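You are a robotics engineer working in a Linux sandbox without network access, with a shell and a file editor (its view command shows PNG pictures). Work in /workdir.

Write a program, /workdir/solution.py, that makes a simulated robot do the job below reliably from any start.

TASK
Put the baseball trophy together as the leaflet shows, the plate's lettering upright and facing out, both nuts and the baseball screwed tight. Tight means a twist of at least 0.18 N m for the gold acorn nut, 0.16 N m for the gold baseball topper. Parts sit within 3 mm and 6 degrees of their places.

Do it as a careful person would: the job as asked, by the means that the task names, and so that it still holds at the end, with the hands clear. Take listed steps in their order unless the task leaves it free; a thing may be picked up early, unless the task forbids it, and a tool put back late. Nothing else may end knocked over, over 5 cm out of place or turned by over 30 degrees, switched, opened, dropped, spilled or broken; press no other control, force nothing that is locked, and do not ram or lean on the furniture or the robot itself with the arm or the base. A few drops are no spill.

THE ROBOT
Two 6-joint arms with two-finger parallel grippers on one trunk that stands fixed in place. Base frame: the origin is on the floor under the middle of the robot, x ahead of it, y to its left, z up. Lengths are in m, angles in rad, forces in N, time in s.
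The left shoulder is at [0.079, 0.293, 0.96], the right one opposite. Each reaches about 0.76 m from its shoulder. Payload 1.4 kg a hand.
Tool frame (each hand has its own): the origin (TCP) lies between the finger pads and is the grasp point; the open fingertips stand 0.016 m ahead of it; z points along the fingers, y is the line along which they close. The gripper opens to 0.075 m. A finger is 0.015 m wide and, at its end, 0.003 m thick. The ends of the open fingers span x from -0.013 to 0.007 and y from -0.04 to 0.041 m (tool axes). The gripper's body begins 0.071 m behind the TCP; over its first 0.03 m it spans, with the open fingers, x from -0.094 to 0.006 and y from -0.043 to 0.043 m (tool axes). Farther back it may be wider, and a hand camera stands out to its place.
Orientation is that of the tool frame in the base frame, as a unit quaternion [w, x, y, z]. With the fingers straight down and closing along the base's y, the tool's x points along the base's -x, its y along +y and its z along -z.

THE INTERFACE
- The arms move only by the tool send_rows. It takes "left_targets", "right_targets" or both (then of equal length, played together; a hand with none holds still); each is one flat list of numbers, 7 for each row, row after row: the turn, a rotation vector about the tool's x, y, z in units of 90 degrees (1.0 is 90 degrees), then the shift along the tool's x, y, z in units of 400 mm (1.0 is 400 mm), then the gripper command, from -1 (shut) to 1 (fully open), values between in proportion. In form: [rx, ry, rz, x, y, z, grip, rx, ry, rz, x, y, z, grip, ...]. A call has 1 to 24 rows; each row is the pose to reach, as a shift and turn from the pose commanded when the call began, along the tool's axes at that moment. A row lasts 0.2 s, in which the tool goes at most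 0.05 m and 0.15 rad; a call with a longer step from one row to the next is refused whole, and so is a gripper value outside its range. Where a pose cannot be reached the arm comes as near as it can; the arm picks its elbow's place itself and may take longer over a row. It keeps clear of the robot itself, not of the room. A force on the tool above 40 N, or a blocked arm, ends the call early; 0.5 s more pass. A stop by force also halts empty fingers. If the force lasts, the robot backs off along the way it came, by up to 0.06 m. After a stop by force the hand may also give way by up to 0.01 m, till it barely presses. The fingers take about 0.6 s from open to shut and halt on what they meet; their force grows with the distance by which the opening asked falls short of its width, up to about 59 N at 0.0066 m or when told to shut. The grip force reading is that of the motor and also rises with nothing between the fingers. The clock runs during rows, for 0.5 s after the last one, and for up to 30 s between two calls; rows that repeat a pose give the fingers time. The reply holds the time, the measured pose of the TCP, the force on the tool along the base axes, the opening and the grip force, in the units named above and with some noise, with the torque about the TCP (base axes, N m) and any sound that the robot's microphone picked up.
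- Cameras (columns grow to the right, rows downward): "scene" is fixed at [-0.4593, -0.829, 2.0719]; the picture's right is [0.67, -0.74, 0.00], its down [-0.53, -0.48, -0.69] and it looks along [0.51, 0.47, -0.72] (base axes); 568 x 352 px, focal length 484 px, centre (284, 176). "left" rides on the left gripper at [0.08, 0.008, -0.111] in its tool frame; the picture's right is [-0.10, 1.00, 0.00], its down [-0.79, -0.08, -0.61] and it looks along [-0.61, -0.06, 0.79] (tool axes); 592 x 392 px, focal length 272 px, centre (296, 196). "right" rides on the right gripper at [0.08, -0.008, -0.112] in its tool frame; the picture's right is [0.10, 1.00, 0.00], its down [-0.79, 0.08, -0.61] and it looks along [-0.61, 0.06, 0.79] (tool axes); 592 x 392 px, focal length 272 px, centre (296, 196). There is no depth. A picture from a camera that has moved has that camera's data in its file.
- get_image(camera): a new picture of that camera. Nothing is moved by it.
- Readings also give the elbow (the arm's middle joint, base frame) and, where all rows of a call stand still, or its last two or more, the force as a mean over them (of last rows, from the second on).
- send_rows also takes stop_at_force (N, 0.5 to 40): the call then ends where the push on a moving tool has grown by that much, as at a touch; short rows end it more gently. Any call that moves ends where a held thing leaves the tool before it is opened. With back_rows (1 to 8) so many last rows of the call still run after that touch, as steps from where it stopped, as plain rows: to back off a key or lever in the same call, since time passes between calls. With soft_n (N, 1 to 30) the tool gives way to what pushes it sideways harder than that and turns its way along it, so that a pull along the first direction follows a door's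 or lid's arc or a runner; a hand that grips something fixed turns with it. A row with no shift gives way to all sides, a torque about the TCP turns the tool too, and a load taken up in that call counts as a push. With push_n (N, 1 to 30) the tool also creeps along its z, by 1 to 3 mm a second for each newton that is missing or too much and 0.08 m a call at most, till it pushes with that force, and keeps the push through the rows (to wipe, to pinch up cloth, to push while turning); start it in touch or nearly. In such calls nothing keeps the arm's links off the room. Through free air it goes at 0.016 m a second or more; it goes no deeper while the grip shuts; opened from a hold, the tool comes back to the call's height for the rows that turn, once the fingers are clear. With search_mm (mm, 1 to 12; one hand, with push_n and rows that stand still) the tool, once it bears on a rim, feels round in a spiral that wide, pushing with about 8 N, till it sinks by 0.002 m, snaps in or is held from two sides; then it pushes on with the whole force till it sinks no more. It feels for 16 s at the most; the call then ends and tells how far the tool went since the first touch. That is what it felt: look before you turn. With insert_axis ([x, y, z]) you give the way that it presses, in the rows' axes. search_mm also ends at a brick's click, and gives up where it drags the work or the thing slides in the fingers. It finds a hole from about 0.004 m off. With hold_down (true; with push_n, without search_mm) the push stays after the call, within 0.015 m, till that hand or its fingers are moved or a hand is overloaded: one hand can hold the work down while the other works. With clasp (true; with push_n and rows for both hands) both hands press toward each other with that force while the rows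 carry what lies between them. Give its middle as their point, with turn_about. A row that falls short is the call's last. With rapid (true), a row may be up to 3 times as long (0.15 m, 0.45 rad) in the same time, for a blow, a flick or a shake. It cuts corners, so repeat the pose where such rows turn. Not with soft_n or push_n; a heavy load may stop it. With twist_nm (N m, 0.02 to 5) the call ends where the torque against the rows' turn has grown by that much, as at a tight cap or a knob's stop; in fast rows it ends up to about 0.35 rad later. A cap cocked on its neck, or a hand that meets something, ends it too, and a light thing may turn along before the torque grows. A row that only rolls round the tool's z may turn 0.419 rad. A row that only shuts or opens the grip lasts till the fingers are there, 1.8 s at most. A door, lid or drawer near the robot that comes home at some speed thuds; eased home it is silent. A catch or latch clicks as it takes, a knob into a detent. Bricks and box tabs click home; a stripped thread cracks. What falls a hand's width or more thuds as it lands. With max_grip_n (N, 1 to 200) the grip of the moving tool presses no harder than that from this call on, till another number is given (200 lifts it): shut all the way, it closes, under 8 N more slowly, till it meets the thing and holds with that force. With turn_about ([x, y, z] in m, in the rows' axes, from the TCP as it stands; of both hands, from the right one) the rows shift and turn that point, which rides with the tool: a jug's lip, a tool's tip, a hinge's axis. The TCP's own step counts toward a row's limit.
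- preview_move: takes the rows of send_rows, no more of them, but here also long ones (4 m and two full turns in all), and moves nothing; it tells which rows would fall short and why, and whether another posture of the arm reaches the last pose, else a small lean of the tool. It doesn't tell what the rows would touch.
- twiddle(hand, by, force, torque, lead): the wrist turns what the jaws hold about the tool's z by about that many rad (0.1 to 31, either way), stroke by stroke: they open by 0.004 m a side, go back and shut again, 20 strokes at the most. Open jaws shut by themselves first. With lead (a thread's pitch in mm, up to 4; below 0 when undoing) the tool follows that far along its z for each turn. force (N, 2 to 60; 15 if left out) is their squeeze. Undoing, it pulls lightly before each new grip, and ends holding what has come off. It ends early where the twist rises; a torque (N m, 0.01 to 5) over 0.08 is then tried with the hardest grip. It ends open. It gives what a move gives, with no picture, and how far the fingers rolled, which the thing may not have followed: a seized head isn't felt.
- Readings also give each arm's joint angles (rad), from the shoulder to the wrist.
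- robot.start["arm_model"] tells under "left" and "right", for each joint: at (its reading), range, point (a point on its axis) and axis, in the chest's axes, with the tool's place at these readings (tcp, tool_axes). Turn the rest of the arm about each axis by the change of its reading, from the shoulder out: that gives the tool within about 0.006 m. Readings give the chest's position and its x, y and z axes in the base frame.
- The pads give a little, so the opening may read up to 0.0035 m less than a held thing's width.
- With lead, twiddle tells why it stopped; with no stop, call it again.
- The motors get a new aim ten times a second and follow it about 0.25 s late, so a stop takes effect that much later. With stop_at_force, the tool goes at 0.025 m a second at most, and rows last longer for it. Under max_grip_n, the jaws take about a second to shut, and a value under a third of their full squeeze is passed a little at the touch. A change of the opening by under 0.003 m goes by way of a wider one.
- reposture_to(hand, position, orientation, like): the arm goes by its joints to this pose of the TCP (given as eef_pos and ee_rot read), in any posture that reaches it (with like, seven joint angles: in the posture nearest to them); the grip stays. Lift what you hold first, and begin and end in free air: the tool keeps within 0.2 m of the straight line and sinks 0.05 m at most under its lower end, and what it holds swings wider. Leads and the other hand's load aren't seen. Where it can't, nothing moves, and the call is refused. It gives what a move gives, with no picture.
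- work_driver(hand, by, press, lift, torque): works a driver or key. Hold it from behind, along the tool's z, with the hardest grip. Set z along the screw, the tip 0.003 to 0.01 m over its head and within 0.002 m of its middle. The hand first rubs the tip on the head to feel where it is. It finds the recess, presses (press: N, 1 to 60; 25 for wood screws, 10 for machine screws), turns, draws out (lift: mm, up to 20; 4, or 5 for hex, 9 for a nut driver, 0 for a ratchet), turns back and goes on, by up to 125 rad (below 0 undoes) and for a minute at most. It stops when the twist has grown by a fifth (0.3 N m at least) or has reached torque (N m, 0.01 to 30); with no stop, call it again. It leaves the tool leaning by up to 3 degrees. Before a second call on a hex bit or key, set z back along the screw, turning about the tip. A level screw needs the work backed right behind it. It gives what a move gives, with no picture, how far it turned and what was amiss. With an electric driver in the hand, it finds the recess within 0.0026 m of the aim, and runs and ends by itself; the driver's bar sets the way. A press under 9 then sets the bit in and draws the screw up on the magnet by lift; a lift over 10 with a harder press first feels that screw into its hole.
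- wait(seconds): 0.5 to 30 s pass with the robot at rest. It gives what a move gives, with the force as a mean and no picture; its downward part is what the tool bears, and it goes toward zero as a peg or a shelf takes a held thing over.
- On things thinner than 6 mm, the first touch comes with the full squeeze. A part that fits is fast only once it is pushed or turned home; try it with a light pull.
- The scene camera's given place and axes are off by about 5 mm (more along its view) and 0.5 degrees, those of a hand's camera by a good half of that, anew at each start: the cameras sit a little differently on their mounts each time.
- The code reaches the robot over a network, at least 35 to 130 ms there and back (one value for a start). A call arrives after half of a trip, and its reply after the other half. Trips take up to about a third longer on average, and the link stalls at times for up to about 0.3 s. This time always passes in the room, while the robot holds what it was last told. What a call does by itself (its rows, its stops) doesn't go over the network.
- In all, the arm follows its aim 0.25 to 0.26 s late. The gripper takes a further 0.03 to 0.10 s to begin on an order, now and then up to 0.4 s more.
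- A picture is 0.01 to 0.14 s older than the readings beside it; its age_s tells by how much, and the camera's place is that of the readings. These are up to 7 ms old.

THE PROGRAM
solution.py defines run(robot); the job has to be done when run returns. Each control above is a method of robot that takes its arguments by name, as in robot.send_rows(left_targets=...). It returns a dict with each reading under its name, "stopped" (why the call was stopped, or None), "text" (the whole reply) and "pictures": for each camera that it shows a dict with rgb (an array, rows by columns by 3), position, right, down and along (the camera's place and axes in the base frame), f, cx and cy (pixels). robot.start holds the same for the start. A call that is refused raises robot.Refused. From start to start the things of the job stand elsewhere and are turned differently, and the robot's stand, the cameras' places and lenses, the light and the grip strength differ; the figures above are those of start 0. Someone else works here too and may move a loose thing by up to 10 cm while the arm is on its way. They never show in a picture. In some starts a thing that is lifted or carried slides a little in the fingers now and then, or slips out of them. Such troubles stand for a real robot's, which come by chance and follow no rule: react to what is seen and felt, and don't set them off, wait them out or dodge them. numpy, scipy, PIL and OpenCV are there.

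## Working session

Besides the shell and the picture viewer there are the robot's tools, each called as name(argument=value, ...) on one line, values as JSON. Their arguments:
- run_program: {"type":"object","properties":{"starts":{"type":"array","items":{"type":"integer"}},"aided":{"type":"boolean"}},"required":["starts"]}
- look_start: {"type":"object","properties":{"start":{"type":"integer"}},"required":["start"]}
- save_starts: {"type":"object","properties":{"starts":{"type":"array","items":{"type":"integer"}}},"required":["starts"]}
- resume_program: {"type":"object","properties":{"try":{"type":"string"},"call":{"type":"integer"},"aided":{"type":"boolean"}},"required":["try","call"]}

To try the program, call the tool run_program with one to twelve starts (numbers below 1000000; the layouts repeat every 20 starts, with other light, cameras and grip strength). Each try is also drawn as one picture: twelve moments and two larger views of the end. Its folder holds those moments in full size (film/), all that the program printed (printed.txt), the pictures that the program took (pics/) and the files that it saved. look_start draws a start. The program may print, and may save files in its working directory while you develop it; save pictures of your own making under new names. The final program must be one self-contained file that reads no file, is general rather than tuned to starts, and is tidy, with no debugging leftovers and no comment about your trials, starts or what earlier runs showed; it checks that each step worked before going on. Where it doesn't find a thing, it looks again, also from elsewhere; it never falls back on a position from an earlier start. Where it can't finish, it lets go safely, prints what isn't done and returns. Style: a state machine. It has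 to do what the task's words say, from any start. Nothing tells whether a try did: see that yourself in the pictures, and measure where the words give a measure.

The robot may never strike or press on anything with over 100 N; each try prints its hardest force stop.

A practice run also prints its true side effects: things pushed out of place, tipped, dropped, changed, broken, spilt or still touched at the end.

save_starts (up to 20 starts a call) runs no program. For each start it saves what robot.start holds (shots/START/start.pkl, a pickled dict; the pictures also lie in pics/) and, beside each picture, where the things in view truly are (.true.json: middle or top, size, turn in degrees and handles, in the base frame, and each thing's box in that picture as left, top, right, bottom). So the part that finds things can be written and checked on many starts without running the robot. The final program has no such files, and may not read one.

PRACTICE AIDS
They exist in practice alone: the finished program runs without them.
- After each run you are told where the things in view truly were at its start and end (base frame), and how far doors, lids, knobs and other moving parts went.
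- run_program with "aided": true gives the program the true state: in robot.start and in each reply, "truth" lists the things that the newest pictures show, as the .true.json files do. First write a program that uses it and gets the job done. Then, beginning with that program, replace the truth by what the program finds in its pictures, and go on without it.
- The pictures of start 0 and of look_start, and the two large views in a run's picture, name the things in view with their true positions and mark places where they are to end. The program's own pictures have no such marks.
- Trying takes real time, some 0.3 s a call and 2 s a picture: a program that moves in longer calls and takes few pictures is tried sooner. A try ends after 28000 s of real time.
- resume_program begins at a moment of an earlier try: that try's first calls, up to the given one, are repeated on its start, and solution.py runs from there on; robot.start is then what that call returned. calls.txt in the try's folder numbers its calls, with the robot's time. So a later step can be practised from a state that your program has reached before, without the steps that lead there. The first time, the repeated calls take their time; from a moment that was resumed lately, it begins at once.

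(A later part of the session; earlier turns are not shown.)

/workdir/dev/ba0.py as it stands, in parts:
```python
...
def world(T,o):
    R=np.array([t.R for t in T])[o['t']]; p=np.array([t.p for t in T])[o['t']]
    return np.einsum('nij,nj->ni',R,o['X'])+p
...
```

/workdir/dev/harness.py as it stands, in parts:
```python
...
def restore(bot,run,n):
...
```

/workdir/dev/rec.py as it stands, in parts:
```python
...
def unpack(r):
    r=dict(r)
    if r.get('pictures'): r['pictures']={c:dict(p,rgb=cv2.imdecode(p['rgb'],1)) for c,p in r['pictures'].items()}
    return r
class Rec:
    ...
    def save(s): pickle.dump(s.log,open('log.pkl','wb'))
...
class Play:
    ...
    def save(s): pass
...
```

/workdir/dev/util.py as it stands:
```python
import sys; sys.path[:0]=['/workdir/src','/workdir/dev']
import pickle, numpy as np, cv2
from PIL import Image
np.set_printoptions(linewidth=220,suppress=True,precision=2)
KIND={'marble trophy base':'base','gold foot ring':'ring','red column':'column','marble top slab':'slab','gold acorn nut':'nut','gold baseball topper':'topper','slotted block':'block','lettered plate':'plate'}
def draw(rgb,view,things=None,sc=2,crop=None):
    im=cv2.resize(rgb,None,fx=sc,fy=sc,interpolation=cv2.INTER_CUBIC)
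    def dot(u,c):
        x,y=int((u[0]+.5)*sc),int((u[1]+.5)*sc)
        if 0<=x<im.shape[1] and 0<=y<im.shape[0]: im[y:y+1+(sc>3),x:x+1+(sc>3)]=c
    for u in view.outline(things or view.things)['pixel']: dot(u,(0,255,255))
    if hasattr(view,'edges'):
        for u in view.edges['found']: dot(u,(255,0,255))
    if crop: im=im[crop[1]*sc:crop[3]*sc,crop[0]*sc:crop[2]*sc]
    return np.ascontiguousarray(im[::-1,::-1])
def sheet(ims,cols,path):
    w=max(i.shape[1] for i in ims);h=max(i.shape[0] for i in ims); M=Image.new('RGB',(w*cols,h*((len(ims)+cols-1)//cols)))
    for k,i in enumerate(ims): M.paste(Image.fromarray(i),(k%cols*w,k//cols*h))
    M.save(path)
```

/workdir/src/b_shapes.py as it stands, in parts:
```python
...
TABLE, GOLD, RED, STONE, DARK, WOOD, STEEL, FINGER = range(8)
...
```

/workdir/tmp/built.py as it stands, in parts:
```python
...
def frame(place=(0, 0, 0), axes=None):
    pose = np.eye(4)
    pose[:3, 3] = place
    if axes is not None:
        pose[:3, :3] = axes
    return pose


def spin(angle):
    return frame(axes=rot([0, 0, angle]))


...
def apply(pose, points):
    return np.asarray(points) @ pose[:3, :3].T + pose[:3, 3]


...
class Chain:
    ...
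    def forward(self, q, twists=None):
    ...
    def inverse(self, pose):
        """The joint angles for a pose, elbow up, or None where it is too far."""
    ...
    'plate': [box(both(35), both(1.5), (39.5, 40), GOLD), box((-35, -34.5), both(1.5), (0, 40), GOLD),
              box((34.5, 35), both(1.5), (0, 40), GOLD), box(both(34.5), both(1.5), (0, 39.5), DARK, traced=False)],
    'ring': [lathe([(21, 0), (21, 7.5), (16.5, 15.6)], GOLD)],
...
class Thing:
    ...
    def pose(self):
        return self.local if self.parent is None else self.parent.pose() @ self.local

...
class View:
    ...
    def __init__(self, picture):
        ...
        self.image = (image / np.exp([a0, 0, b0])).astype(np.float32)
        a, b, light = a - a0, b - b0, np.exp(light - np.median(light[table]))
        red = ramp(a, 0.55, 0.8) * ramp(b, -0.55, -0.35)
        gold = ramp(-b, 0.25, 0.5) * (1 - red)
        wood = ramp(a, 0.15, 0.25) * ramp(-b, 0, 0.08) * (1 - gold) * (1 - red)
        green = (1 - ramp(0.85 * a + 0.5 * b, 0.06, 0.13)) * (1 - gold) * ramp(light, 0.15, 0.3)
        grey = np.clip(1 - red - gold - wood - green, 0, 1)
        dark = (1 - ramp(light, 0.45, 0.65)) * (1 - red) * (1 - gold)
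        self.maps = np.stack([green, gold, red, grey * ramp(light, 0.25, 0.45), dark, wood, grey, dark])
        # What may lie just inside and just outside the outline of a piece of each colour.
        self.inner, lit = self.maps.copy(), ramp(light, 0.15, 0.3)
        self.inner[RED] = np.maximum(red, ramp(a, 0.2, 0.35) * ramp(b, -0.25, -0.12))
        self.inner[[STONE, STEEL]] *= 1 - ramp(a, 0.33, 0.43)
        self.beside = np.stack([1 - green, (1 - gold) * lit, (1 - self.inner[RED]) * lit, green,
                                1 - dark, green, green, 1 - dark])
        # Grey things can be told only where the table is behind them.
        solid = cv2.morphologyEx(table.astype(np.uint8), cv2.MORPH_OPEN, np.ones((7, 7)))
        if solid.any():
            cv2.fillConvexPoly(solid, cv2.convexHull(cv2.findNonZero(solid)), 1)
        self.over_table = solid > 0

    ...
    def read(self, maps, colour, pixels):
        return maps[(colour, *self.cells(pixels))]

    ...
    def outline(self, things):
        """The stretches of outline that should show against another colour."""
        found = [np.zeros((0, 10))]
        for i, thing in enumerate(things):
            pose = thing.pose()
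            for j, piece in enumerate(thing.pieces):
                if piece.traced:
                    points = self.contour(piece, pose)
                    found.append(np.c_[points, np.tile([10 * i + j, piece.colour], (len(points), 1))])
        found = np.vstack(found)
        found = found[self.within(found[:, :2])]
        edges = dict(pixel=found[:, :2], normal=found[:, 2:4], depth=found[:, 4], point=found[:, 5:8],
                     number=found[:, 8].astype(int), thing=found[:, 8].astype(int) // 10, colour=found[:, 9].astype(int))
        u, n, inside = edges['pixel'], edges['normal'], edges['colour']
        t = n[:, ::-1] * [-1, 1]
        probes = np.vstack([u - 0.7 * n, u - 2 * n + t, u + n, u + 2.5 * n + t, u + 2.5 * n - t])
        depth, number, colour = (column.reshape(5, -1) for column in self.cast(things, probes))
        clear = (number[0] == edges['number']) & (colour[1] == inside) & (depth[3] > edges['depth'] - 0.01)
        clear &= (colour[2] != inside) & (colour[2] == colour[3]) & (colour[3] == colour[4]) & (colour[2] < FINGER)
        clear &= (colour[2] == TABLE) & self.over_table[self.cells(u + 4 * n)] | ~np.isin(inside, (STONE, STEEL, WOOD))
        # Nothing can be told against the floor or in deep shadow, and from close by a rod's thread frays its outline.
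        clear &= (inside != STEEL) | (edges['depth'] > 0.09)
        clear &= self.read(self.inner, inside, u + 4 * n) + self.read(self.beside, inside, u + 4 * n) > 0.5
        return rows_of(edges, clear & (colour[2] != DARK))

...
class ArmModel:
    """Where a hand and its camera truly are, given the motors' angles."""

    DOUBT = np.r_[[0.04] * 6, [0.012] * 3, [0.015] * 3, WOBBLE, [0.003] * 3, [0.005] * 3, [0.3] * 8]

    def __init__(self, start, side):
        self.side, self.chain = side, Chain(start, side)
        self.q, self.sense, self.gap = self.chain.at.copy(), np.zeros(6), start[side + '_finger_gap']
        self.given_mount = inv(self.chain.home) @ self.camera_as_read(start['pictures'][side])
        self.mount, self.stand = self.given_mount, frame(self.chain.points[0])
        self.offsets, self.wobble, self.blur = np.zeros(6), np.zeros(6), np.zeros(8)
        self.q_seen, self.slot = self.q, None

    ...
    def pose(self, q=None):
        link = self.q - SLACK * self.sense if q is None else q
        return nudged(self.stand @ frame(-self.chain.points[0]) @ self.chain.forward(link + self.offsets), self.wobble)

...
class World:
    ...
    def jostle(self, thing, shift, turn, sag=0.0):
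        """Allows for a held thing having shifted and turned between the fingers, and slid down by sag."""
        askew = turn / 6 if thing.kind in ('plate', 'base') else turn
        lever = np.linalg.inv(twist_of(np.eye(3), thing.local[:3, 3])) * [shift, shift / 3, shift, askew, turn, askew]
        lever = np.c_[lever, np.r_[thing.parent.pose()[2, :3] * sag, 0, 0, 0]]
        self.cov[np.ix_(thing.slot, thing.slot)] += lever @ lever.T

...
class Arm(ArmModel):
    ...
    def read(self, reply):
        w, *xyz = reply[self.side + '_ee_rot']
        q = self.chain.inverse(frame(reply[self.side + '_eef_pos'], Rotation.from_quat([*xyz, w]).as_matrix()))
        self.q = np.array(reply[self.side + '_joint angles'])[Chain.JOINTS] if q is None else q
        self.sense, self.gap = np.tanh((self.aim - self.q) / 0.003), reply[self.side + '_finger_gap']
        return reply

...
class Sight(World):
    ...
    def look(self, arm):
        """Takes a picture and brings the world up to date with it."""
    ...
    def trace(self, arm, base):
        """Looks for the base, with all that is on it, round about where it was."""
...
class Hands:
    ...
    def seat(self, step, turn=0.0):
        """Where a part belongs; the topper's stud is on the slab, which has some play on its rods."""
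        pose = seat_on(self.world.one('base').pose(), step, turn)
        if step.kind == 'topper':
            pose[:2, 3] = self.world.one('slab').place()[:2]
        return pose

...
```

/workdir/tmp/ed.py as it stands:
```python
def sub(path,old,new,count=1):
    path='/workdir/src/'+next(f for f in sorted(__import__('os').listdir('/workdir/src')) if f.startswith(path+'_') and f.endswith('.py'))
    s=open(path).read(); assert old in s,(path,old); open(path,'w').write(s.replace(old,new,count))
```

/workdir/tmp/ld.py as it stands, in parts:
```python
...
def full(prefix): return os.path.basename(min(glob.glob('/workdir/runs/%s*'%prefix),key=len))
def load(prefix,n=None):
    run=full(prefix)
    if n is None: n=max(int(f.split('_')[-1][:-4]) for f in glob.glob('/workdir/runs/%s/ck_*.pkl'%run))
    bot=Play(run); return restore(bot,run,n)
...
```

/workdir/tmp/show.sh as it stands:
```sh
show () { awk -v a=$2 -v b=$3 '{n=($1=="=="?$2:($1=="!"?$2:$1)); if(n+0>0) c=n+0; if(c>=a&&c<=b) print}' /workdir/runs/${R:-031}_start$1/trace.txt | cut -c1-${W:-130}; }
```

```bash
cd /workdir/tmp; cat > t30.py <<'F'
import sys; sys.path.insert(0,'/workdir/dev')
from rec import *
log=pickle.load(open('/workdir/runs/%s/log.pkl'%sys.argv[1],'rb'))
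for i,(n,a,r) in enumerate(log):
    if i>=int(sys.argv[2]) and i<=int(sys.argv[3]) and n!='get_image' and 'right_moment' in r:
        s='right'
        print(i,n[:5],np.round(r[s+'_eef_pos'],4),'q6 %.3f'%r[s+'_joint angles'][-1],'M',np.round(r[s+'_moment'],2),'F',np.round(r[s+'_force']),'gap %.1f'%(r[s+'_finger_gap']*1000),r[s+'_gripper_force'],r['stopped'] or '')
F
python t30.py 033_start12 1 70
```

```text
1 send_ [ 0.37 -0.11  0.92] q6 0.930 M [-0.06 -0.01  0.01] F [-0.  0.  2.] gap 49.8 0.0 
3 send_ [ 0.38 -0.09  0.89] q6 0.941 M [-0.51  0.21  0.05] F [3. 2. 8.] gap 49.6 0.1 
4 send_ [ 0.38 -0.1   0.89] q6 0.895 M [-0.3   0.06  0.03] F [0. 2. 4.] gap 49.7 0.1 
5 send_ [ 0.38 -0.09  0.89] q6 0.866 M [-0.28  0.08  0.03] F [-3.  1.  4.] gap 49.7 0.1 
6 send_ [ 0.37 -0.09  0.89] q6 0.833 M [-0.27 -0.04 -0.07] F [-3.  0.  3.] gap 49.7 0.1 
7 send_ [ 0.37 -0.09  0.88] q6 0.794 M [-0.29 -0.07 -0.05] F [-3.  1.  3.] gap 49.7 0.0 
8 send_ [ 0.37 -0.09  0.88] q6 0.757 M [-0.23 -0.02 -0.06] F [-2.  2.  3.] gap 49.7 0.0 
9 send_ [ 0.37 -0.09  0.88] q6 0.726 M [-0.19 -0.05 -0.09] F [-3.  0.  3.] gap 49.7 0.1 
10 send_ [ 0.37 -0.1   0.88] q6 0.709 M [-0.03 -0.05 -0.12] F [-4. -2.  2.] gap 25.5 51.9 
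11 send_ [ 0.36 -0.1   0.88] q6 0.703 M [-0.25  0.01 -0.24] F [-3. -1.  3.] gap 25.5 51.8 
12 send_ [ 0.36 -0.1   0.88] q6 0.670 M [-0.18  0.1  -0.33] F [-3. -2.  2.] gap 25.5 52.2 
13 send_ [ 0.36 -0.1   0.88] q6 0.632 M [-0.22  0.08 -0.27] F [-3. -0.  1.] gap 25.5 52.0 
14 send_ [ 0.36 -0.1   0.88] q6 0.599 M [-0.28  0.09 -0.26] F [-3. -2.  3.] gap 25.5 51.7 
15 send_ [ 0.36 -0.1   0.88] q6 0.550 M [-0.14 -0.09 -0.29] F [-5. -2.  1.] gap 25.6 51.5 
16 send_ [ 0.36 -0.1   0.88] q6 0.517 M [-0.32  0.06 -0.25] F [-3. -1.  3.] gap 25.6 52.1 
17 send_ [ 0.36 -0.1   0.88] q6 0.497 M [-0.05 -0.17 -0.45] F [-4. -2.  2.] gap 25.6 52.1 
18 send_ [ 0.36 -0.1   0.88] q6 0.476 M [-0.31 -0.23 -0.57] F [-5. -2.  2.] gap 25.5 52.2 
19 send_ [ 0.36 -0.1   0.88] q6 0.452 M [-0.34 -0.29 -0.65] F [-4. -2.  4.] gap 25.5 51.1 
20 send_ [ 0.37 -0.1   0.88] q6 0.415 M [-0.36 -0.3  -0.65] F [-3. -1.  4.] gap 25.5 52.2 
21 send_ [ 0.37 -0.1   0.88] q6 0.386 M [-0.46 -0.24 -0.71] F [-4. -1.  2.] gap 25.5 51.6 
22 send_ [ 0.37 -0.11  0.88] q6 0.353 M [-0.54 -0.22 -0.7 ] F [-4. -1.  2.] gap 25.5 51.8 
23 send_ [ 0.37 -0.11  0.88] q6 0.316 M [-0.51 -0.27 -0.71] F [-3. -1.  2.] gap 25.5 51.8 
24 send_ [ 0.37 -0.11  0.88] q6 0.278 M [-0.61 -0.25 -0.72] F [-2.  0.  2.] gap 25.5 51.5 
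25 send_ [ 0.37 -0.11  0.88] q6 0.220 M [-0.48 -0.23 -0.45] F [-1. -1.  3.] gap 25.5 51.3 
26 send_ [ 0.37 -0.11  0.88] q6 0.143 M [-0.23 -0.25 -0.08] F [-0. -1.  2.] gap 25.3 52.2 
27 send_ [ 0.36 -0.11  0.88] q6 0.103 M [-0.28 -0.16 -0.09] F [-2. -0.  3.] gap 25.3 51.4 
28 send_ [ 0.36 -0.11  0.88] q6 0.068 M [-0.29 -0.12 -0.08] F [-2. -1.  2.] gap 25.3 52.1 
29 send_ [ 0.36 -0.11  0.88] q6 0.033 M [-0.31 -0.19 -0.05] F [-3. -0.  2.] gap 25.3 51.7 
30 send_ [ 0.36 -0.11  0.88] q6 -0.003 M [-0.19 -0.18 -0.1 ] F [-2. -2.  2.] gap 25.3 52.1 
31 send_ [ 0.37 -0.11  0.88] q6 -0.042 M [-0.23 -0.26 -0.09] F [-2. -2.  2.] gap 25.3 51.3 
32 send_ [ 0.37 -0.11  0.88] q6 -0.077 M [-0.23 -0.25 -0.04] F [-2. -0.  2.] gap 25.3 51.4 
33 send_ [ 0.37 -0.11  0.88] q6 -0.112 M [-0.13 -0.21 -0.03] F [-4. -4.  1.] gap 25.3 51.9 
34 send_ [ 0.37 -0.11  0.88] q6 -0.150 M [-0.14 -0.23 -0.08] F [-3. -1.  2.] gap 25.3 51.3 
35 send_ [ 0.37 -0.11  0.88] q6 -0.182 M [-0.02 -0.07 -0.1 ] F [4. 2. 6.] gap 25.3 51.6 
36 send_ [ 0.37 -0.11  0.88] q6 -0.223 M [ 0.1  -0.03 -0.1 ] F [3. 0. 6.] gap 25.3 51.7 
37 send_ [ 0.37 -0.11  0.88] q6 -0.255 M [-0.02 -0.12 -0.06] F [2. 0. 7.] gap 25.3 51.4 
38 send_ [ 0.37 -0.11  0.88] q6 -0.297 M [-0.05  0.09 -0.05] F [4. 0. 3.] gap 25.3 51.6 
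39 send_ [ 0.37 -0.11  0.88] q6 -0.332 M [-0.06 -0.08 -0.08] F [3. 1. 3.] gap 25.3 51.6 
40 send_ [ 0.37 -0.11  0.88] q6 -0.368 M [ 0.06 -0.02 -0.06] F [4. 0. 3.] gap 25.3 51.7 
41 send_ [ 0.37 -0.11  0.88] q6 -0.368 M [0.04 0.14 0.  ] F [3. 1. 1.] gap 25.3 51.4 
42 send_ [ 0.37 -0.11  0.88] q6 -0.368 M [-0.03  0.01  0.03] F [2. 1. 0.] gap 49.6 0.2 
43 send_ [ 0.37 -0.12  0.92] q6 -0.370 M [ 0.04 -0.01  0.01] F [ 0. -0. -2.] gap 49.6 0.0 
44 send_ [ 0.35 -0.23  0.91] q6 0.899 M [-0.05  0.03  0.  ] F [ 1. -1.  2.] gap 49.6 0.2 
46 send_ [ 0.35 -0.23  0.87] q6 0.916 M [-0.03  0.06 -0.01] F [2. 0. 1.] gap 49.6 0.1 
47 send_ [ 0.35 -0.23  0.87] q6 0.873 M [0.   0.03 0.  ] F [-3. -1. -1.] gap 49.6 0.2 
48 send_ [ 0.36 -0.23  0.88] q6 0.833 M [-0.02 -0.06 -0.05] F [-4. -1. -2.] gap 49.6 0.0 
49 send_ [ 0.36 -0.23  0.88] q6 0.799 M [ 0.04  0.03 -0.07] F [-2. -1. -0.] gap 49.6 0.0 
50 send_ [ 0.36 -0.23  0.88] q6 0.764 M [ 0.12 -0.03 -0.08] F [-3. -2.  1.] gap 49.6 0.0 
51 send_ [ 0.36 -0.23  0.88] q6 0.724 M [ 0.05  0.01 -0.04] F [-4. -1. -0.] gap 49.6 0.0 
52 send_ [ 0.36 -0.23  0.88] q6 0.695 M [ 0.17  0.05 -0.09] F [-1. -2. -0.] gap 49.6 0.1 
53 send_ [ 0.36 -0.23  0.88] q6 0.691 M [ 0.07 -0.06 -0.07] F [-2. -2.  0.] gap 25.2 52.3 
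54 send_ [ 0.36 -0.23  0.88] q6 0.684 M [-0.04  0.03 -0.29] F [-1. -1.  0.] gap 25.1 52.0 
55 send_ [ 0.36 -0.23  0.88] q6 0.654 M [ 0.16 -0.2  -0.35] F [-3. -2.  0.] gap 25.1 52.2 
56 send_ [ 0.36 -0.23  0.88] q6 0.627 M [-0.07  0.09 -0.35] F [-3. -1.  0.] gap 25.1 52.6 
57 send_ [ 0.36 -0.23  0.88] q6 0.574 M [0.23 0.   0.04] F [-4. -3. -0.] gap 25.0 52.1 
58 send_ [ 0.36 -0.23  0.88] q6 0.511 M [ 0.03 -0.03  0.06] F [-3. -1.  0.] gap 24.0 52.4 
59 send_ [ 0.36 -0.23  0.88] q6 0.475 M [ 0.04 -0.01  0.01] F [-4. -2. -0.] gap 23.7 51.6 
60 send_ [ 0.36 -0.23  0.88] q6 0.443 M [ 0.01  0.03 -0.09] F [-0. -1. -1.] gap 23.7 52.0 
61 send_ [ 0.36 -0.23  0.88] q6 0.421 M [-0.11  0.03 -0.14] F [-2. -2. -1.] gap 23.2 52.4 
62 send_ [ 0.36 -0.23  0.88] q6 0.414 M [-0.11 -0.05 -0.34] F [-2. -0. -0.] gap 23.1 51.6 
63 send_ [ 0.36 -0.23  0.88] q6 0.384 M [-0.21 -0.05 -0.39] F [-2.  0. -0.] gap 23.0 51.8 
64 send_ [ 0.36 -0.23  0.88] q6 0.360 M [-0.23  0.04 -0.48] F [-1. -1.  0.] gap 22.9 52.6 
65 send_ [ 0.36 -0.23  0.88] q6 0.325 M [-0.23  0.08 -0.49] F [-1. -0.  1.] gap 22.9 51.7 
66 send_ [ 0.37 -0.23  0.88] q6 0.257 M [ 0.03 -0.06  0.07] F [-0.  1. -0.] gap 0.1 35.1 stopped in row 2 (right hand): the held thing left the tool; the commanded pose is now the measured one
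67 repos [ 0.37 -0.23  0.88] q6 0.255 M [-0.02  0.03  0.02] F [ 0.  0. -0.] gap 0.1 34.5 
```

```bash
cd /workdir/tmp; source show.sh; R=031 show 12 345 372 | grep -E 'swing|grip|!' | tr '\n' ';' | cut -c1-1500; echo; R=031 show 12 470 506 | grep -E 'swing|grip|!' | tr '\n' ';' | cut -c1-1500; echo; R=031 show 12 570 596 | grep -E 'swing|grip|!' | tr '\n' ';' | cut -c1-1500; echo; grep -h '^  !' ../runs/031*/trace.txt | sed 's/[0-9]\+//g' | sort | uniq -c
```

```text
   swing 2.05 M -0.05;348 grip gap 25.5 52.6;   swing -1.68 M 0.01;351 grip gap 50.5 0.0;   swing 2.05 M -0.01;355 grip gap 25.9 51.5;   swing -1.68 M 0.08;358 grip gap 50.2 0.1;   swing 2.05 M -0.07;362 grip gap 25.8 51.4;  ! 364 send_rows stopped in row 12 (right hand): the torque grew by the amount asked; the commanded pose is now the measured one ;   swing -1.45 M 0.25;   swing -1.49 M 0.34;   swing -1.53 M 0.42;370 grip gap 50.3 0.1;

470 grip gap 25.9 52.1;   swing -1.68 M 0.05;473 grip gap 49.6 0.1;   swing 2.05 M -0.05;477 grip gap 25.8 51.9;   swing -1.68 M 0.06;480 grip gap 49.9 0.1;   swing 2.05 M -0.04;484 grip gap 25.7 51.9;  ! 486 send_rows stopped in row 8 (right hand): the torque grew by the amount asked; the commanded pose is now the measured one {;   swing -1.06 M 0.21;   swing -1.10 M 0.25;   swing -1.14 M 0.32;   swing -1.18 M 0.26;   swing -1.22 M 0.31;   swing -1.26 M 0.34;   swing -1.30 M 0.37;   swing -1.34 M 0.35;   swing -1.38 M 0.41;   swing -1.42 M 0.33;   swing -1.46 M 0.30;   swing -1.50 M 0.22;   swing -1.54 M 0.29;   swing -1.58 M 0.34;   swing -1.62 M 0.47;504 grip gap 50.6 0.0;

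   swing -1.68 M 0.08;572 grip gap 75.0 0.2;   swing 2.05 M -0.03;576 grip gap 52.2 51.6;   swing -1.68 M 0.05;579 grip gap 74.9 0.1;   swing 2.05 M 0.01;583 grip gap 52.4 52.1;  ! 584 send_rows stopped in row 13 (right hand): the torque grew by the amount asked; the commanded pose is now the measured one ;   swing 0.81 M 0.26;   swing 0.77 M 0.33;   swing 0.73 M 0.32;   swing 0.69 M 0.35;   swing 0.65 M 0.32;   swing 0.61 M 0.32;   swing 0.57 M 0.63;594 grip gap 75.0 0.1;

      1   !  send_rows stopped in row  (left hand): the held thing left the tool; the commanded pose is now the measured one {}
      3   !  send_rows stopped in row  (left hand): the torque grew by the amount asked; the commanded pose is now the measured one {}
      1   !  send_rows stopped in row  (right hand): the held thing left the tool; the commanded pose is now the measured one {}
     48   !  send_rows stopped in row  (right hand): the torque grew by the amount asked; the commanded pose is now the measured one {}
```

```bash
cd /workdir/tmp; cat pics.py; cat t27.py; cat t28.py; grep '^==' ../runs/031_start25/trace.txt | head -20; grep '^==' ../runs/031_start22/trace.txt | head -20
```

```text
from ld import *
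# pics.py RUN calls [cols]: the raw pictures of these calls, turned upright
bot=Play(full(sys.argv[1])); first=min(int(f.split('_')[-1][:-4]) for f in glob.glob('/workdir/runs/%s/ck_*.pkl'%full(sys.argv[1]))); ims=[]
for c in sys.argv[2].split(','):
    r=unpack(bot.log[int(c)-first][2]); ims.append(np.ascontiguousarray(list(r['pictures'].values())[0]['rgb'][::-1,::-1]))
sheet(ims,int(sys.argv[3]) if sys.argv[3:] else 3,'/workdir/tmp/b.png')
import glob,sys,re,collections
# calls and presses used by each mount
res=collections.defaultdict(list)
for r in sorted(sum((glob.glob('/workdir/runs/%s_*/trace.txt'%p) for p in sys.argv[1:]),[])):
    L=open(r).read().split('\n'); heads=[i for i,l in enumerate(L) if l.startswith('== ')]
    for i,j in zip(heads,heads[1:]):
        if L[i].split()[2]=='mount':
            ov=[k for k in range(i,j) if L[k].startswith('   over') and ' look ' in L[k-1] and ' follow ' in L[k-2]]
            if ov: res[L[ov[0]].split()[1]].append((len(ov),r.split('/')[3]))
for k,v in res.items(): print(k,sorted(collections.Counter(n for n,_ in v).items()),[ (n,r[2:].replace('_start',':')) for n,r in v if n>2])
from ld import *
# bias of the plate's place over the slot at its first pictures
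for run in sorted(sum((glob.glob('/workdir/runs/%s_*'%p) for p in sys.argv[1:]),[])):
    run=os.path.basename(run); bot=Play(run); L=open('/workdir/runs/%s/trace.txt'%run).read().split('\n'); out=[]
    for i,l in enumerate(L[:-1]):
        w=l.split()
        if len(w)>2 and w[1]=='look' and L[i+1].startswith('   over plate') and 'held' in l:
            n=int(w[0]); tr=next(bot.log[k][2]['truth'] for k in range(n,0,-1) if bot.log[k][2].get('truth'))
            b=[t for t in tr if KIND.get(t['name'])=='base']; p=[t for t in tr if KIND.get(t['name'])=='plate']
            if b and p:
                B=frame(b[0]['centre'])@spin((b[0]['yaw']+90)*DEG); true=apply(inv(B),p[0]['centre'])*1000+(30.3,0,30)
                est=np.array(L[i+1].split('[')[1].split(']')[0].split(),float)@B[:3,:3]; out.append((w[2],l.split('held')[1][:18],true,est-true))
    if out: print(run,out[0][0],out[0][1],'true',np.round(out[0][2],1),'est-true',np.round(np.mean([o[3] for o in out[:4]],0),1),len(out))
== 0 survey
== 22 choose
== 22 relocate
== 22 fetch ring right [ 0.43 -0.24] tilt 0 ferry [ 0.34 -0.5 ]
== 34 ferry
== 41 choose
== 41 relocate
== 41 fetch base right [ 0.51 -0.1 ] tilt 30 haul [ 0.34 -0.12]
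== 51 haul
== 67 choose
== 67 fetch plate right [0.45 0.11] tilt 30 mount [ 0.31 -0.12]
== 78 mount
== 235 recover
== 236 search
== 241 choose
== 241 mount
== 388 recover
== 389 search
== 390 choose
== 390 mount
== 0 survey
== 22 choose
== 22 relocate
== 22 fetch base right [ 0.5  -0.02] tilt 30 haul [0.34 0.  ]
== 32 haul
== 48 choose
== 48 fetch plate right [0.4  0.18] tilt 34 mount [0.31 0.  ]
== 60 mount
== 222 recover
== 223 search
== 224 choose
== 224 mount
== 315 release
== 317 confirm
== 318 choose
== 318 fetch ring left [0.55 0.2 ] tilt 0 mount [0.35 0.06]
== 329 mount
== 337 release
== 339 confirm
== 340 choose
```

```bash
cd /workdir/tmp; source show.sh; W=150 R=031 show 25 74 110; python t28.py 031
```

```text
74 settle r err [-0.8 -0.1 -1.5] [-0.1  0.3  0. ] trim [-2 -2  1  3  0  2] F [ 3.  4. -0.]
75 follow r err [-1.1 -0.4  1.4] [-0.   0.1  0. ] trim [-2 -2  1  3  0  2] F [-0. -0.  2.]
76 grip gap 2.1 58.8
77 follow r err [-2.1 -0.4 -4.8] [-0.5  0.7  0.1] trim [-2 -2  1  3  0  2] F [ 0.  0. -2.]
78 look r bl0.00 pl0.95 nu1.00 ri1.00 | held [17.  -0.1 35.4] [  -0.7    0.1 -112.4]
== 78 mount
80 follow r err [-2.3  1.9 -2.7] [-0.3  0.6  0.1] trim [0 0 0 0 0 0] F [1. 0. 1.]
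81 look r ba0.88 co0.86 to0.64 nu0.88 ri0.96 | held [16.2 -0.1 33.9] [ -0.6  -0.1 -94.5]
84 settle r err [-0.4  0.5  0.2] [0.  0.1 0.2] trim [ 0 -7 -1 -1 -4  1] F [ 0. -1.  2.]
85 look r ba0.92 co0.85 to0.56 nu0.86 ri1.00 | held [16.2 -0.1 33.9] [ -0.1   0.1 -94.2]
88 settle r err [-0.4 -0.6  0.1] [ 0.   0.  -0.3] trim [-2 -4 -4  0 -1  1] F [-2. -2.  2.]
89 look r ba0.89 co0.83 to0.61 nu0.93 ri1.00 | held [16.2 -0.1 33.9] [ -0.2   0.  -94.8]
92 settle r err [-0.4  0.5  0.2] [ 0.  -0.3  0. ] trim [ 1 -8  0 -2  0  3] F [ 1. -1.  2.]
93 look r ba0.90 co0.85 to0.56 nu0.89 ri1.00 | held [16.2 -0.1 33.9] [  0.1  -0.2 -94.4]
96 settle r err [-0.4  1.2  0.7] [ 0.3 -0.2 -0.1] trim [-3 -3 -6  2 -2  0] F [ 1. -1.  2.]
   over plate [-0.3  1.4 14.7] lean 0.3
97 follow r err [-2.2  0.4 10.3] [ 0.1  0.5 -0.3] trim [-3 -3 -6  2 -2  0] F [-4. -5. 14.]
98 look r ba0.88 co0.84 to0.62 nu0.90 ri1.00 | held [17.2 -0.1 35.6] [ -0.5   0.4 -94.8]
   over plate [-3.9  0.8  8.4] lean 0.6
99 follow r err [-0.9 -0.1  2.4] [ 0.   0.4 -0.5] trim [-3 -3 -6  2 -2  0] F [ 1. -0. -2.]
100 look r ba0.87 co0.81 to0.57 nu0.89 ri0.96 | held [17.2 -0.1 35.6] [ -0.5   0.4 -94.9]
103 settle r err [-0.9  0.1  0.3] [ 0.  -0.1  0.1] trim [-5 -2 -6  1 -5 -1] F [-1. -2.  1.]
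104 look r ba0.90 co0.79 to0.57 nu0.89 ri1.00 | held [17.2 -0.1 35.6] [  0.   -0.  -94.5]
107 settle r err [ 0.2 -1.1  0.3] [ 0.   0.  -0.1] trim [ 1 -5 -5 -2 -2 -1] F [ 0. -1.  2.]
108 look r ba0.89 co0.83 to0.57 nu0.89 ri1.00 | held [17.2 -0.1 35.6] [ -0.2   0.  -94.6]
031_start11 l  [23.8  0.3 27.6]  true [ 0.3 -1.1  7. ] est-true [-0.1  0.4 -0.2] 4
031_start12 l  [20.6  0.2 39.8]  true [-2.9  2.3 10. ] est-true [ 0.3 -0.8 -3.1] 2
031_start13 r  [13.7  0.  30.7]  true [-0.9  2.4 11. ] est-true [ 0.  -2.8  2.5] 6
031_start20 l  [18.4  0.2 32. ]  true [ 0.3 -1.6 -0. ] est-true [ 0.   0.2 -1.2] 1
031_start21 l  [34.8  0.2 26.6]  true [ 0.7 -3.4  7. ] est-true [-0.6  0.1 -1.5] 4
031_start22 r  [25.2 -0.1 30.5]  true [-0.8  0.8  8. ] est-true [ 0.3 -0.8  0.7] 21
031_start24 l  [18.3  0.  35.8]  true [ 0.1  1.9 15. ] est-true [ 0.4 -2.6 -2.2] 3
031_start25 r  [17.2 -0.1 35.6]  true [-3.9  2.2  9. ] est-true [-0.4 -1.9 -0.5] 26
031_start26 l  [16.7  0.2 32.2]  true [-0.8  0.4 15. ] est-true [0.5 0.4 0.2] 2
031_start30 l  [16.   0.1 32.5]  true [ 0.3 -0.6  8. ] est-true [-0.4  0.5  0.8] 4
031_start34 r  [15.1  0.1 35.2]  true [-1.8  0.8  9. ] est-true [-0.2 -1.4 -0.1] 6
031_start7 l  [16.1  0.1 33.1]  true [ 0.3 -0.6  7. ] est-true [-0.2 -0.   0.2] 5
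```

```bash
cd /workdir/tmp; cat > crop.py <<'F'
from ld import *
# crop.py RUN calls x0 y0 x1 y1 scale: enlarged parts of the raw pictures, turned upright
bot=Play(full(sys.argv[1])); first=min(int(f.split('_')[-1][:-4]) for f in glob.glob('/workdir/runs/%s/ck_*.pkl'%full(sys.argv[1]))); ims=[]
x0,y0,x1,y1,sc=map(int,sys.argv[3:8])
for c in sys.argv[2].split(','):
    r=unpack(bot.log[int(c)-first][2]); im=list(r['pictures'].values())[0]['rgb'][::-1,::-1][y0:y1,x0:x1]
    ims.append(cv2.resize(np.ascontiguousarray(im),None,fx=sc,fy=sc,interpolation=cv2.INTER_CUBIC))
Image.fromarray(np.hstack(ims)).save('/workdir/tmp/b.png')
F
python crop.py 031_start25 78,81,89,98 250 90 350 290 3
```

```text
(no output)
```

View /workdir/tmp/b.png

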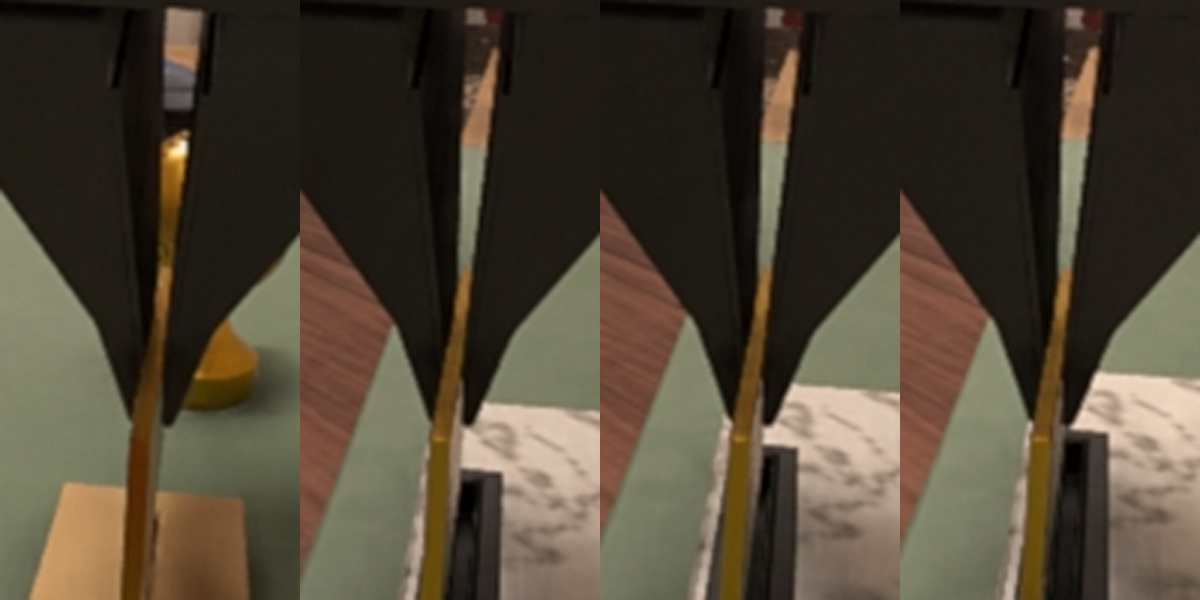

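```bash
cd /workdir/tmp; python crop.py 031_start25 78,81,89,98 250 192 350 392 3
```

```text
(no output)
```

View /workdir/tmp/b.png

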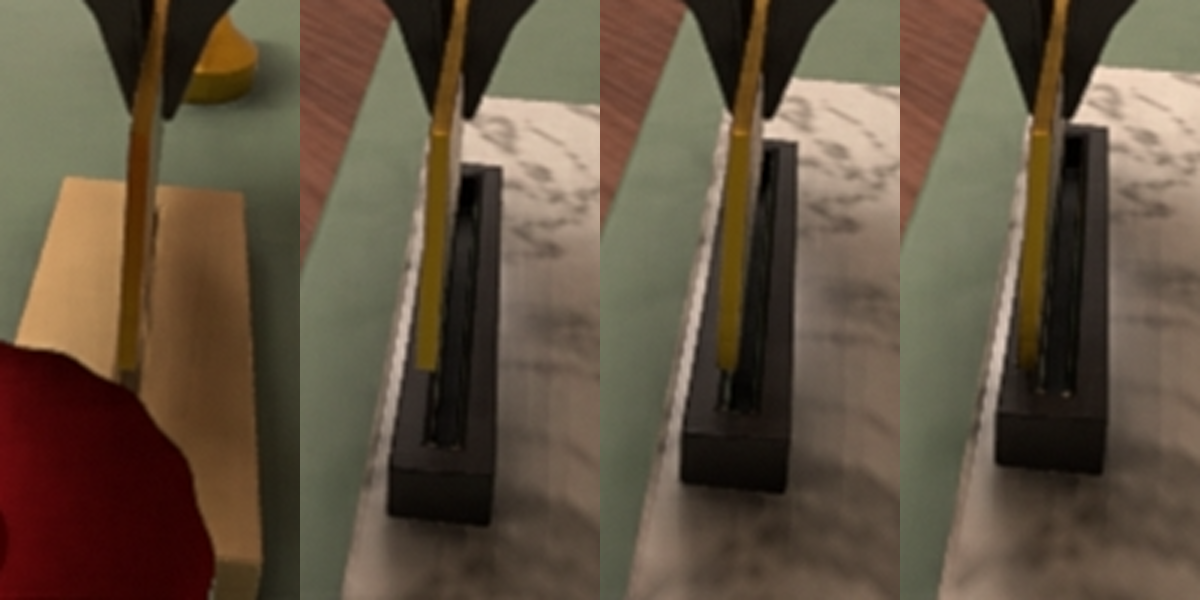

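```bash
cd /workdir/tmp; cat ld.py; cat ed.py; cat > t31.py <<'F'
from ld import *
# passive replay of the plate's mount: estimate against truth at each picture
def passive(run,ck,hi,each):
    bot=Play(run); job=restore(bot,run,ck); bot.n0=0; arm=job.plan.arm; C=arm.chain.forward(arm.aim)
    for k in range(ck+1,hi):
        n,a,r=bot.log[k]
        if n=='get_image':
            if a['camera']!=arm.side: continue
            bot.k=k-1
            if arm.held: job.world.jostle(arm.held,0.1*MM,0.2*DEG,sag=3*MM)
            job.world.look(arm); each(k,job,r)
        elif arm.side+'_targets' in a:
            t=np.array(a[arm.side+'_targets'][-7:]); C=C@frame(t[3:6]*0.4,rot(t[:3]*np.pi/2)); arm.aim=arm.chain.inverse(C); arm.read(r)
if __name__=='__main__':
  for run in sorted(sum((glob.glob('/workdir/runs/%s*'%p) for p in sys.argv[1:]),[])):
    run=os.path.basename(run); H=[l.split() for l in open('/workdir/runs/%s/trace.txt'%run) if l.startswith('== ')]
    i=next(i for i,h in enumerate(H) if h[2]=='mount'); out=[]
    def each(k,job,r):
        tr=r.get('truth',[]); b=[t for t in tr if KIND.get(t['name'])=='base']; p=[t for t in tr if KIND.get(t['name'])=='plate']
        if b and p:
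            B=frame(b[0]['centre'])@spin((b[0]['yaw']+90)*DEG); true=apply(inv(B),p[0]['centre'])*1000+(30.3,0,30)
            est=(apply(job.thing.pose(),(0,0,.02))-job.seat(STEPS[0])[:3,3]-(0,0,.02))*1000@B[:3,:3]
            out.append(np.r_[est-true,job.world.shares.get(job.thing,np.nan)])
    passive(run,int(H[i][1]),min(int(H[i+1][1]),int(H[i][1])+120),each); out=np.array(out)
    print(run,len(out),'first',np.round(out[1:4].mean(0),1),'last',np.round(out[-3:].mean(0),1),'sd',np.round(out.std(0)[:3],1))
F
python t31.py 031
```

```text
import sys,os,glob; sys.path.insert(0,'/workdir/dev')
from tracing import *
def full(prefix): return os.path.basename(min(glob.glob('/workdir/runs/%s*'%prefix),key=len))
def load(prefix,n=None):
    run=full(prefix)
    if n is None: n=max(int(f.split('_')[-1][:-4]) for f in glob.glob('/workdir/runs/%s/ck_*.pkl'%run))
    bot=Play(run); return restore(bot,run,n)
def states(prefix,lo=0,hi=10**9):
    """Yields (bot, job) at each checkpoint of a run, the bot set to replay from there."""
    run=full(prefix)
    ns=sorted(int(f.split('_')[-1][:-4]) for f in glob.glob('/workdir/runs/%s/ck_*.pkl'%run)); bot=Play(run)
    for n,nxt in zip(ns,ns[1:]+[10**9]):
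        if nxt>lo and n<=hi:
            job=restore(bot,run,n); bot.n0=ns[0]; bot.k=n-ns[0]; bot.stop=min(nxt,hi); yield bot,job
def replay(bot,job):
    import contextlib
    with contextlib.redirect_stdout(open(os.devnull,'w')):
        try:
            while job.state: job.advance()
        except (End,Trouble) as e: return e
def centre(T):
    p=apply(T.pose(),CORNERS[T.kind]); return (p.min(0)+p.max(0))/2
def report(prefix,n=None):
    job=load(prefix,n); run=full(prefix); bot=Play(run); seen={}
    first=min(int(f.split('_')[-1][:-4]) for f in glob.glob('/workdir/runs/%s/ck_*.pkl'%run))
    for T in job.world.things:
        print(T.kind,np.round(centre(T),3),'yaw %.0f lean %.0f'%(heading(T.pose())/DEG,lean(T.pose())/DEG),getattr(T.parent,'kind',getattr(T.parent,'side','')),'doubted'*bool(T.doubted))
    return job
def sub(path,old,new,count=1):
    path='/workdir/src/'+next(f for f in sorted(__import__('os').listdir('/workdir/src')) if f.startswith(path+'_') and f.endswith('.py'))
    s=open(path).read(); assert old in s,(path,old); open(path,'w').write(s.replace(old,new,count))
031_start11 20 first [ 0.1  0.6 -0.4  nan] last [-0.   0.3 -0.4  nan] sd [0.3 0.3 0.3]
031_start12 10 first [ 0.3 -0.8 -2.9  nan] last [-0.1 -0.5 -3.4  nan] sd [0.3 0.4 0.6]
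031_start13 18 first [ 0.2 -2.5  2.4  nan] last [ 0.2 -3.4  2.6  nan] sd [0.3 0.4 0.3]
031_start20 5 first [ 0.3 -0.9 -1.   nan] last [ 0.2 -0.6 -1.   nan] sd [0.2 0.4 0.2]
031_start21 20 first [-0.5  0.3 -1.7  nan] last [-0.5  0.7 -2.7  nan] sd [0.3 0.5 0.9]
031_start22 34 first [ 0.3 -0.2 -0.1  nan] last [ 0.1 -1.  -0.2  nan] sd [0.3 0.5 0.5]
031_start24 8 first [ 0.2 -2.6 -2.2  nan] last [ 0.3 -2.8 -1.8  nan] sd [0.3 0.5 0.3]
031_start25 38 first [-0.2 -1.7  1.7  nan] last [-0.5 -2.2  4.8  nan] sd [0.3 0.3 2.4]
031_start26 3 first [0.6 0.4 0.1 nan] last [0.5 0.5 0.2 nan] sd [0.1 0.1 0.3]
031_start30 13 first [-0.   0.5  1.   nan] last [-0.2  0.5  1.1  nan] sd [0.3 0.3 0.3]
031_start34 30 first [ 0.  -0.9 -0.9  nan] last [-0.5 -1.4  0.   nan] sd [0.3 0.4 0.4]
031_start7 15 first [-0.6 -0.3  0.1  nan] last [-0.3 -0.1  0.1  nan] sd [0.3 0.3 0.2]
```

```bash
cd /workdir/tmp; cat > e1.py <<'F'
from ed import sub
import re,glob
for f in glob.glob('/workdir/src/*.py')+glob.glob('/workdir/dev/*.py'):
    s=open(f).read(); t=re.sub(r'\bFINGER\b','BLACK',s)
    if s!=t: open(f,'w').write(t)
sub('b','TABLE, GOLD, RED, STONE, DARK, WOOD, STEEL, BLACK = range(8)','TABLE, GOLD, RED, STONE, DARK, WOOD, STEEL, BLACK, GLEAM = range(9)  # gleam is gold in front of the dark holder')
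sub('b','(0, 39.5), DARK, traced=False)','(0, 39.5), BLACK, traced=False)')
sub('c','dark, wood, grey, dark])','dark, wood, grey, dark, gold])')
sub('c','1 - dark, green, green, 1 - dark])','1 - dark, green, green, 1 - dark, dark])')
sub('c','''        # Nothing can be told against the floor''','''        edges['colour'] = inside = np.where((inside == GOLD) & (colour[2] == DARK), GLEAM, inside)
        # Nothing can be told against the floor''')
sub('c','clear & (colour[2] != DARK))','clear & ((colour[2] != DARK) | (inside == GLEAM)))')
sub('c','''        mix[np.isin(colour, (DARK, BLACK))] = 1
''','''        mix[np.isin(colour, (DARK, BLACK))], mix[colour == GLEAM] = 1, (-1, -0.7, 0.5)
''')
sub('d','[0.3] * 8]','[0.3] * 9]')
sub('d','np.zeros(6), np.zeros(8)','np.zeros(6), np.zeros(9)')
F
python e1.py; cat >> ../dev/harness.py <<'F'
    for arm in W.arms:
        if len(arm.blur)==8:
            arm.blur=np.r_[arm.blur,0]; arm.slot=np.r_[arm.slot,len(W.cov)]; W.cov=np.pad(W.cov,(0,1)); W.cov[-1,-1]=0.09
F
python t31.py 031
```

```text
031_start11 20 first [ 0.1  0.5 -0.1  1. ] last [-0.1 -0.  -0.6  1. ] sd [0.3 0.3 0.3]
031_start12 10 first [ 0.2 -1.1 -2.1  1. ] last [-0.1 -1.5 -2.8  nan] sd [0.4 0.3 0.5]
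031_start13 18 first [ 0.2 -2.5  2.1  1. ] last [ 0.3 -3.7  2.7  1. ] sd [0.3 0.5 0.4]
031_start20 5 first [ 0.3 -0.8 -1.2  1. ] last [ 0.2 -0.5 -1.2  nan] sd [0.2 0.4 0.2]
031_start21 20 first [-0.5 -0.3 -0.9  1. ] last [-0.5 -1.  -1.6  1. ] sd [0.3 0.6 0.5]
031_start22 34 first [0.3 0.1 0.1 1. ] last [0.1 0.  0.5 1. ] sd [0.3 0.4 0.4]
031_start24 8 first [ 0.2 -2.3 -2.5  1. ] last [ 0.3 -2.4 -2.   1. ] sd [0.3 0.4 0.4]
031_start25 38 first [-0.2 -1.7  1.4  1. ] last [-0.5 -1.7  1.5  0.9] sd [0.3 0.3 0.4]
031_start26 3 first [0.6 0.4 0.7 1. ] last [0.6 0.4 0.7 1. ] sd [0.1 0.1 0.3]
031_start30 13 first [-0.   0.5  0.4  1. ] last [-0.2  0.4  0.6  1. ] sd [0.3 0.3 0.4]
031_start34 30 first [ 0.1 -0.8  0.   1. ] last [-0.5 -0.8  1.   1. ] sd [0.3 0.3 0.4]
031_start7 15 first [-0.6 -0.3 -0.4  1. ] last [-0.3 -0.1 -0.4  1. ] sd [0.3 0.3 0.3]
```

```bash
cd /workdir/tmp; source show.sh; grep -n -E '^(== [0-9]+ (tighten|recover)|Trouble)' ../runs/031_start22/trace.txt; cat t29.py
```

```text
187:Trouble: the plate does not go on
188:== 222 recover
442:Trouble: the slab is not where it should be
443:== 476 recover
486:Trouble: the left arm was held up
487:== 514 recover
578:== 598 tighten
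713:== 709 tighten
722:Trouble: the fingers missed the nut
723:== 715 recover
732:== 719 tighten
761:Trouble: the right arm was held up
762:== 741 recover
771:== 745 tighten
907:== 849 tighten
969:Trouble: the topper is not where it should be
970:== 896 recover
979:== 900 tighten
from ld import *
import re
vec=lambda l,k=1:np.array(l.split('[')[k].split(']')[0].split(),float)
for r in sorted(sum((glob.glob('/workdir/runs/%s_*/trace.txt'%p) for p in sys.argv[1:]),[])):
    L=[l for l in open(r).read().split('\n') if not l.startswith('   over')]; heads=[i for i,l in enumerate(L) if l.startswith('== ')]; out=[]
    for i,j in zip(heads,heads[1:]):
        if L[i].split()[2]=='tighten':
            g=[k for k in range(i,j) if 'grip gap' in L[k] and ' look ' in L[k-1]]
            st=[vec(next(L[m] for m in range(k,i,-1) if ' follow ' in L[m]))[:2] for k in g]
            en=[vec(L[k+1])[:2] for k in g if ' follow ' in L[k+1]]; F=[norm(vec(L[k+1],4)[:2]) for k in g if ' follow ' in L[k+1]]
            out.append('%s%d st%s en%s F%.0f g%.0f'%(L[g[0]-1].split()[2],len(g),np.round(np.median(st,0)).astype(int),np.round(np.median(en,0)).astype(int) if en else '',max(F+[0]),min(float(L[k].split()[3]) for k in g)))
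    print(r.split('/')[3][4:],' | '.join(out))
```

```bash
cd /workdir/tmp; source show.sh; W=140 R=031 show 22 709 775 | grep -v '   over'
```

```text
709 look r ba0.75 nu0.80 sl0.90 
== 709 tighten
711 follow r err [-8.7  6.3  0.9] [0.3 1.1 1.1] trim [0 0 0 0 0 0] F [ 1. -1.  1.]
712 look r ba0.31 bl0.73 ri0.81 nu0.68 ri0.65 nu0.96 sl0.48 
713 follow r err [-9.6  4.8 -1.4] [0.3 1.3 0.9] trim [0 0 0 0 0 0] F [ 1. -1.  1.]
714 look r ba0.34 bl0.54 ri0.67 nu0.75 ri0.92 nu0.90 sl0.38 
715 grip gap 0.0 38.7
Trouble: the fingers missed the nut
== 715 recover
716 grip gap 20.1 0.2
717 follow r err [-9.8  2.9  0.5] [0.5 1.  0.7] trim [0 0 0 0 0 0] F [ 1. -0. -1.]
== 717 search
718 look r ba0.48 bl0.81 nu0.67 nu0.90 sl0.57 
== 718 choose
== 718 confirm
719 look r ba0.49 bl0.81 nu0.69 nu0.90 sl0.61 
== 719 tighten
720 follow r err [-6.1  0.9  0.4] [-0.2  0.6  0.8] trim [0 0 0 0 0 0] F [-3. -2. -0.]
721 look r ba0.42 bl0.77 ri0.86 nu0.69 nu0.94 sl0.17 
722 follow r err [-5.7  2.3 -0.8] [0.  0.7 0.5] trim [0 0 0 0 0 0] F [-0.  1.  1.]
723 look r ba0.38 bl0.54 ri0.83 nu0.76 ri0.84 nu0.89 sl0.00 
724 grip gap 23.2 53.9
726 follow r err [ 6.8 -7.5 -1.3] [-2.2 -2.2 -0.5] trim [0 0 0 0 0 0] F [6. 0. 1.]
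   swing -1.68 M 0.05
727 grip gap 49.6 0.1
729 follow r err [-6.5  4.  -0.5] [0.5 1.1 0.6] trim [0 0 0 0 0 0] F [2. 3. 0.]
   swing 2.05 M -0.06
730 look r ba0.31 bl0.53 ri0.73 nu0.70 ri0.92 nu0.91 sl0.28 
731 grip gap 23.7 54.2
733 follow r err [ 6.7 -6.5 -0.1] [-2.2 -2.2 -0.1] trim [0 0 0 0 0 0] F [6. 1. 2.]
   swing -1.68 M 0.05
734 grip gap 50.2 0.1
736 follow r err [-7.2  5.2 -0.9] [0.7 1.  0.7] trim [0 0 0 0 0 0] F [1. 2. 0.]
   swing 2.05 M -0.03
737 look r ba0.32 bl0.58 ri0.87 nu0.67 ri0.80 nu0.89 sl0.31 
738 grip gap 22.6 53.6
  ! 740 send_rows stopped in row 15 (right hand): the held thing left the tool; the commanded pose is now the measured one {}
Trouble: the right arm was held up
== 741 recover
742 grip gap 19.7 0.1
743 follow r err [-0.1 -0.3 -0.7] [-0.1  0.2 -0. ] trim [0 0 0 0 0 0] F [-0.  1. -2.]
== 743 search
744 look r ba1.00 nu0.57 sl0.84 
== 744 choose
== 744 confirm
745 look r ba1.00 nu0.63 sl0.84 
== 745 tighten
747 follow r err [-0.6  0.7 -0.5] [-0.1  0.5  0.4] trim [0 0 0 0 0 0] F [-1.  0.  1.]
748 look r ba0.41 bl0.67 ri0.79 nu0.65 ri0.85 nu0.94 sl0.14 
749 follow r err [-0.1 -0.2 -2.5] [0.2 0.2 0.1] trim [0 0 0 0 0 0] F [2. 0. 1.]
750 look r ba0.39 bl0.59 ri0.62 co0.67 co0.10 nu0.78 ri0.88 nu0.96 sl0.00 
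751 grip gap 25.7 54.1
753 follow r err [ 3.6 -1.1 -3.4] [-0.6 -0.8 -0.5] trim [0 0 0 0 0 0] F [ 5.  4. -2.]
   swing -1.68 M 0.04
754 grip gap 49.9 0.0
756 follow r err [-0.3  0.1 -0.9] [ 0.2  0.4 -0.1] trim [0 0 0 0 0 0] F [2. 4. 1.]
   swing 2.05 M -0.04
757 look r ba0.41 bl0.55 ri0.47 co0.76 co0.00 nu0.68 ri0.92 nu0.95 sl0.00 
758 grip gap 25.4 53.7
760 follow r err [ 3.7 -1.6 -0.9] [-0.7 -0.9  0.3] trim [0 0 0 0 0 0] F [2. 3. 1.]
   swing -1.68 M 0.07
761 grip gap 50.2 0.0
763 follow r err [-1.1  2.  -1.4] [0.2 0.3 0.1] trim [0 0 0 0 0 0] F [ 2.  2. -0.]
   swing 2.05 M -0.03
764 look r ba0.38 bl0.61 ri0.50 co0.71 co0.05 nu0.61 ri0.96 nu0.95 sl0.00 
765 grip gap 25.2 53.6
767 follow r err [ 3.5 -1.2 -1.4] [-0.7 -0.9  0.3] trim [0 0 0 0 0 0] F [3. 2. 0.]
   swing -1.68 M 0.04
768 grip gap 50.2 0.0
770 follow r err [-1.6  0.2 -0.2] [0.1 0.3 0. ] trim [0 0 0 0 0 0] F [ 2.  3. -0.]
   swing 2.05 M -0.05
771 look r ba0.34 bl0.59 ri0.29 co0.71 co0.05 nu0.60 ri0.96 nu0.96 sl0.00 
772 grip gap 25.3 53.7
774 follow r err [ 3.7 -1.6 -0.5] [-0.8 -0.9  0.1] trim [0 0 0 0 0 0] F [3. 3. 1.]
   swing -1.68 M 0.04
775 grip gap 50.3 0.0
```

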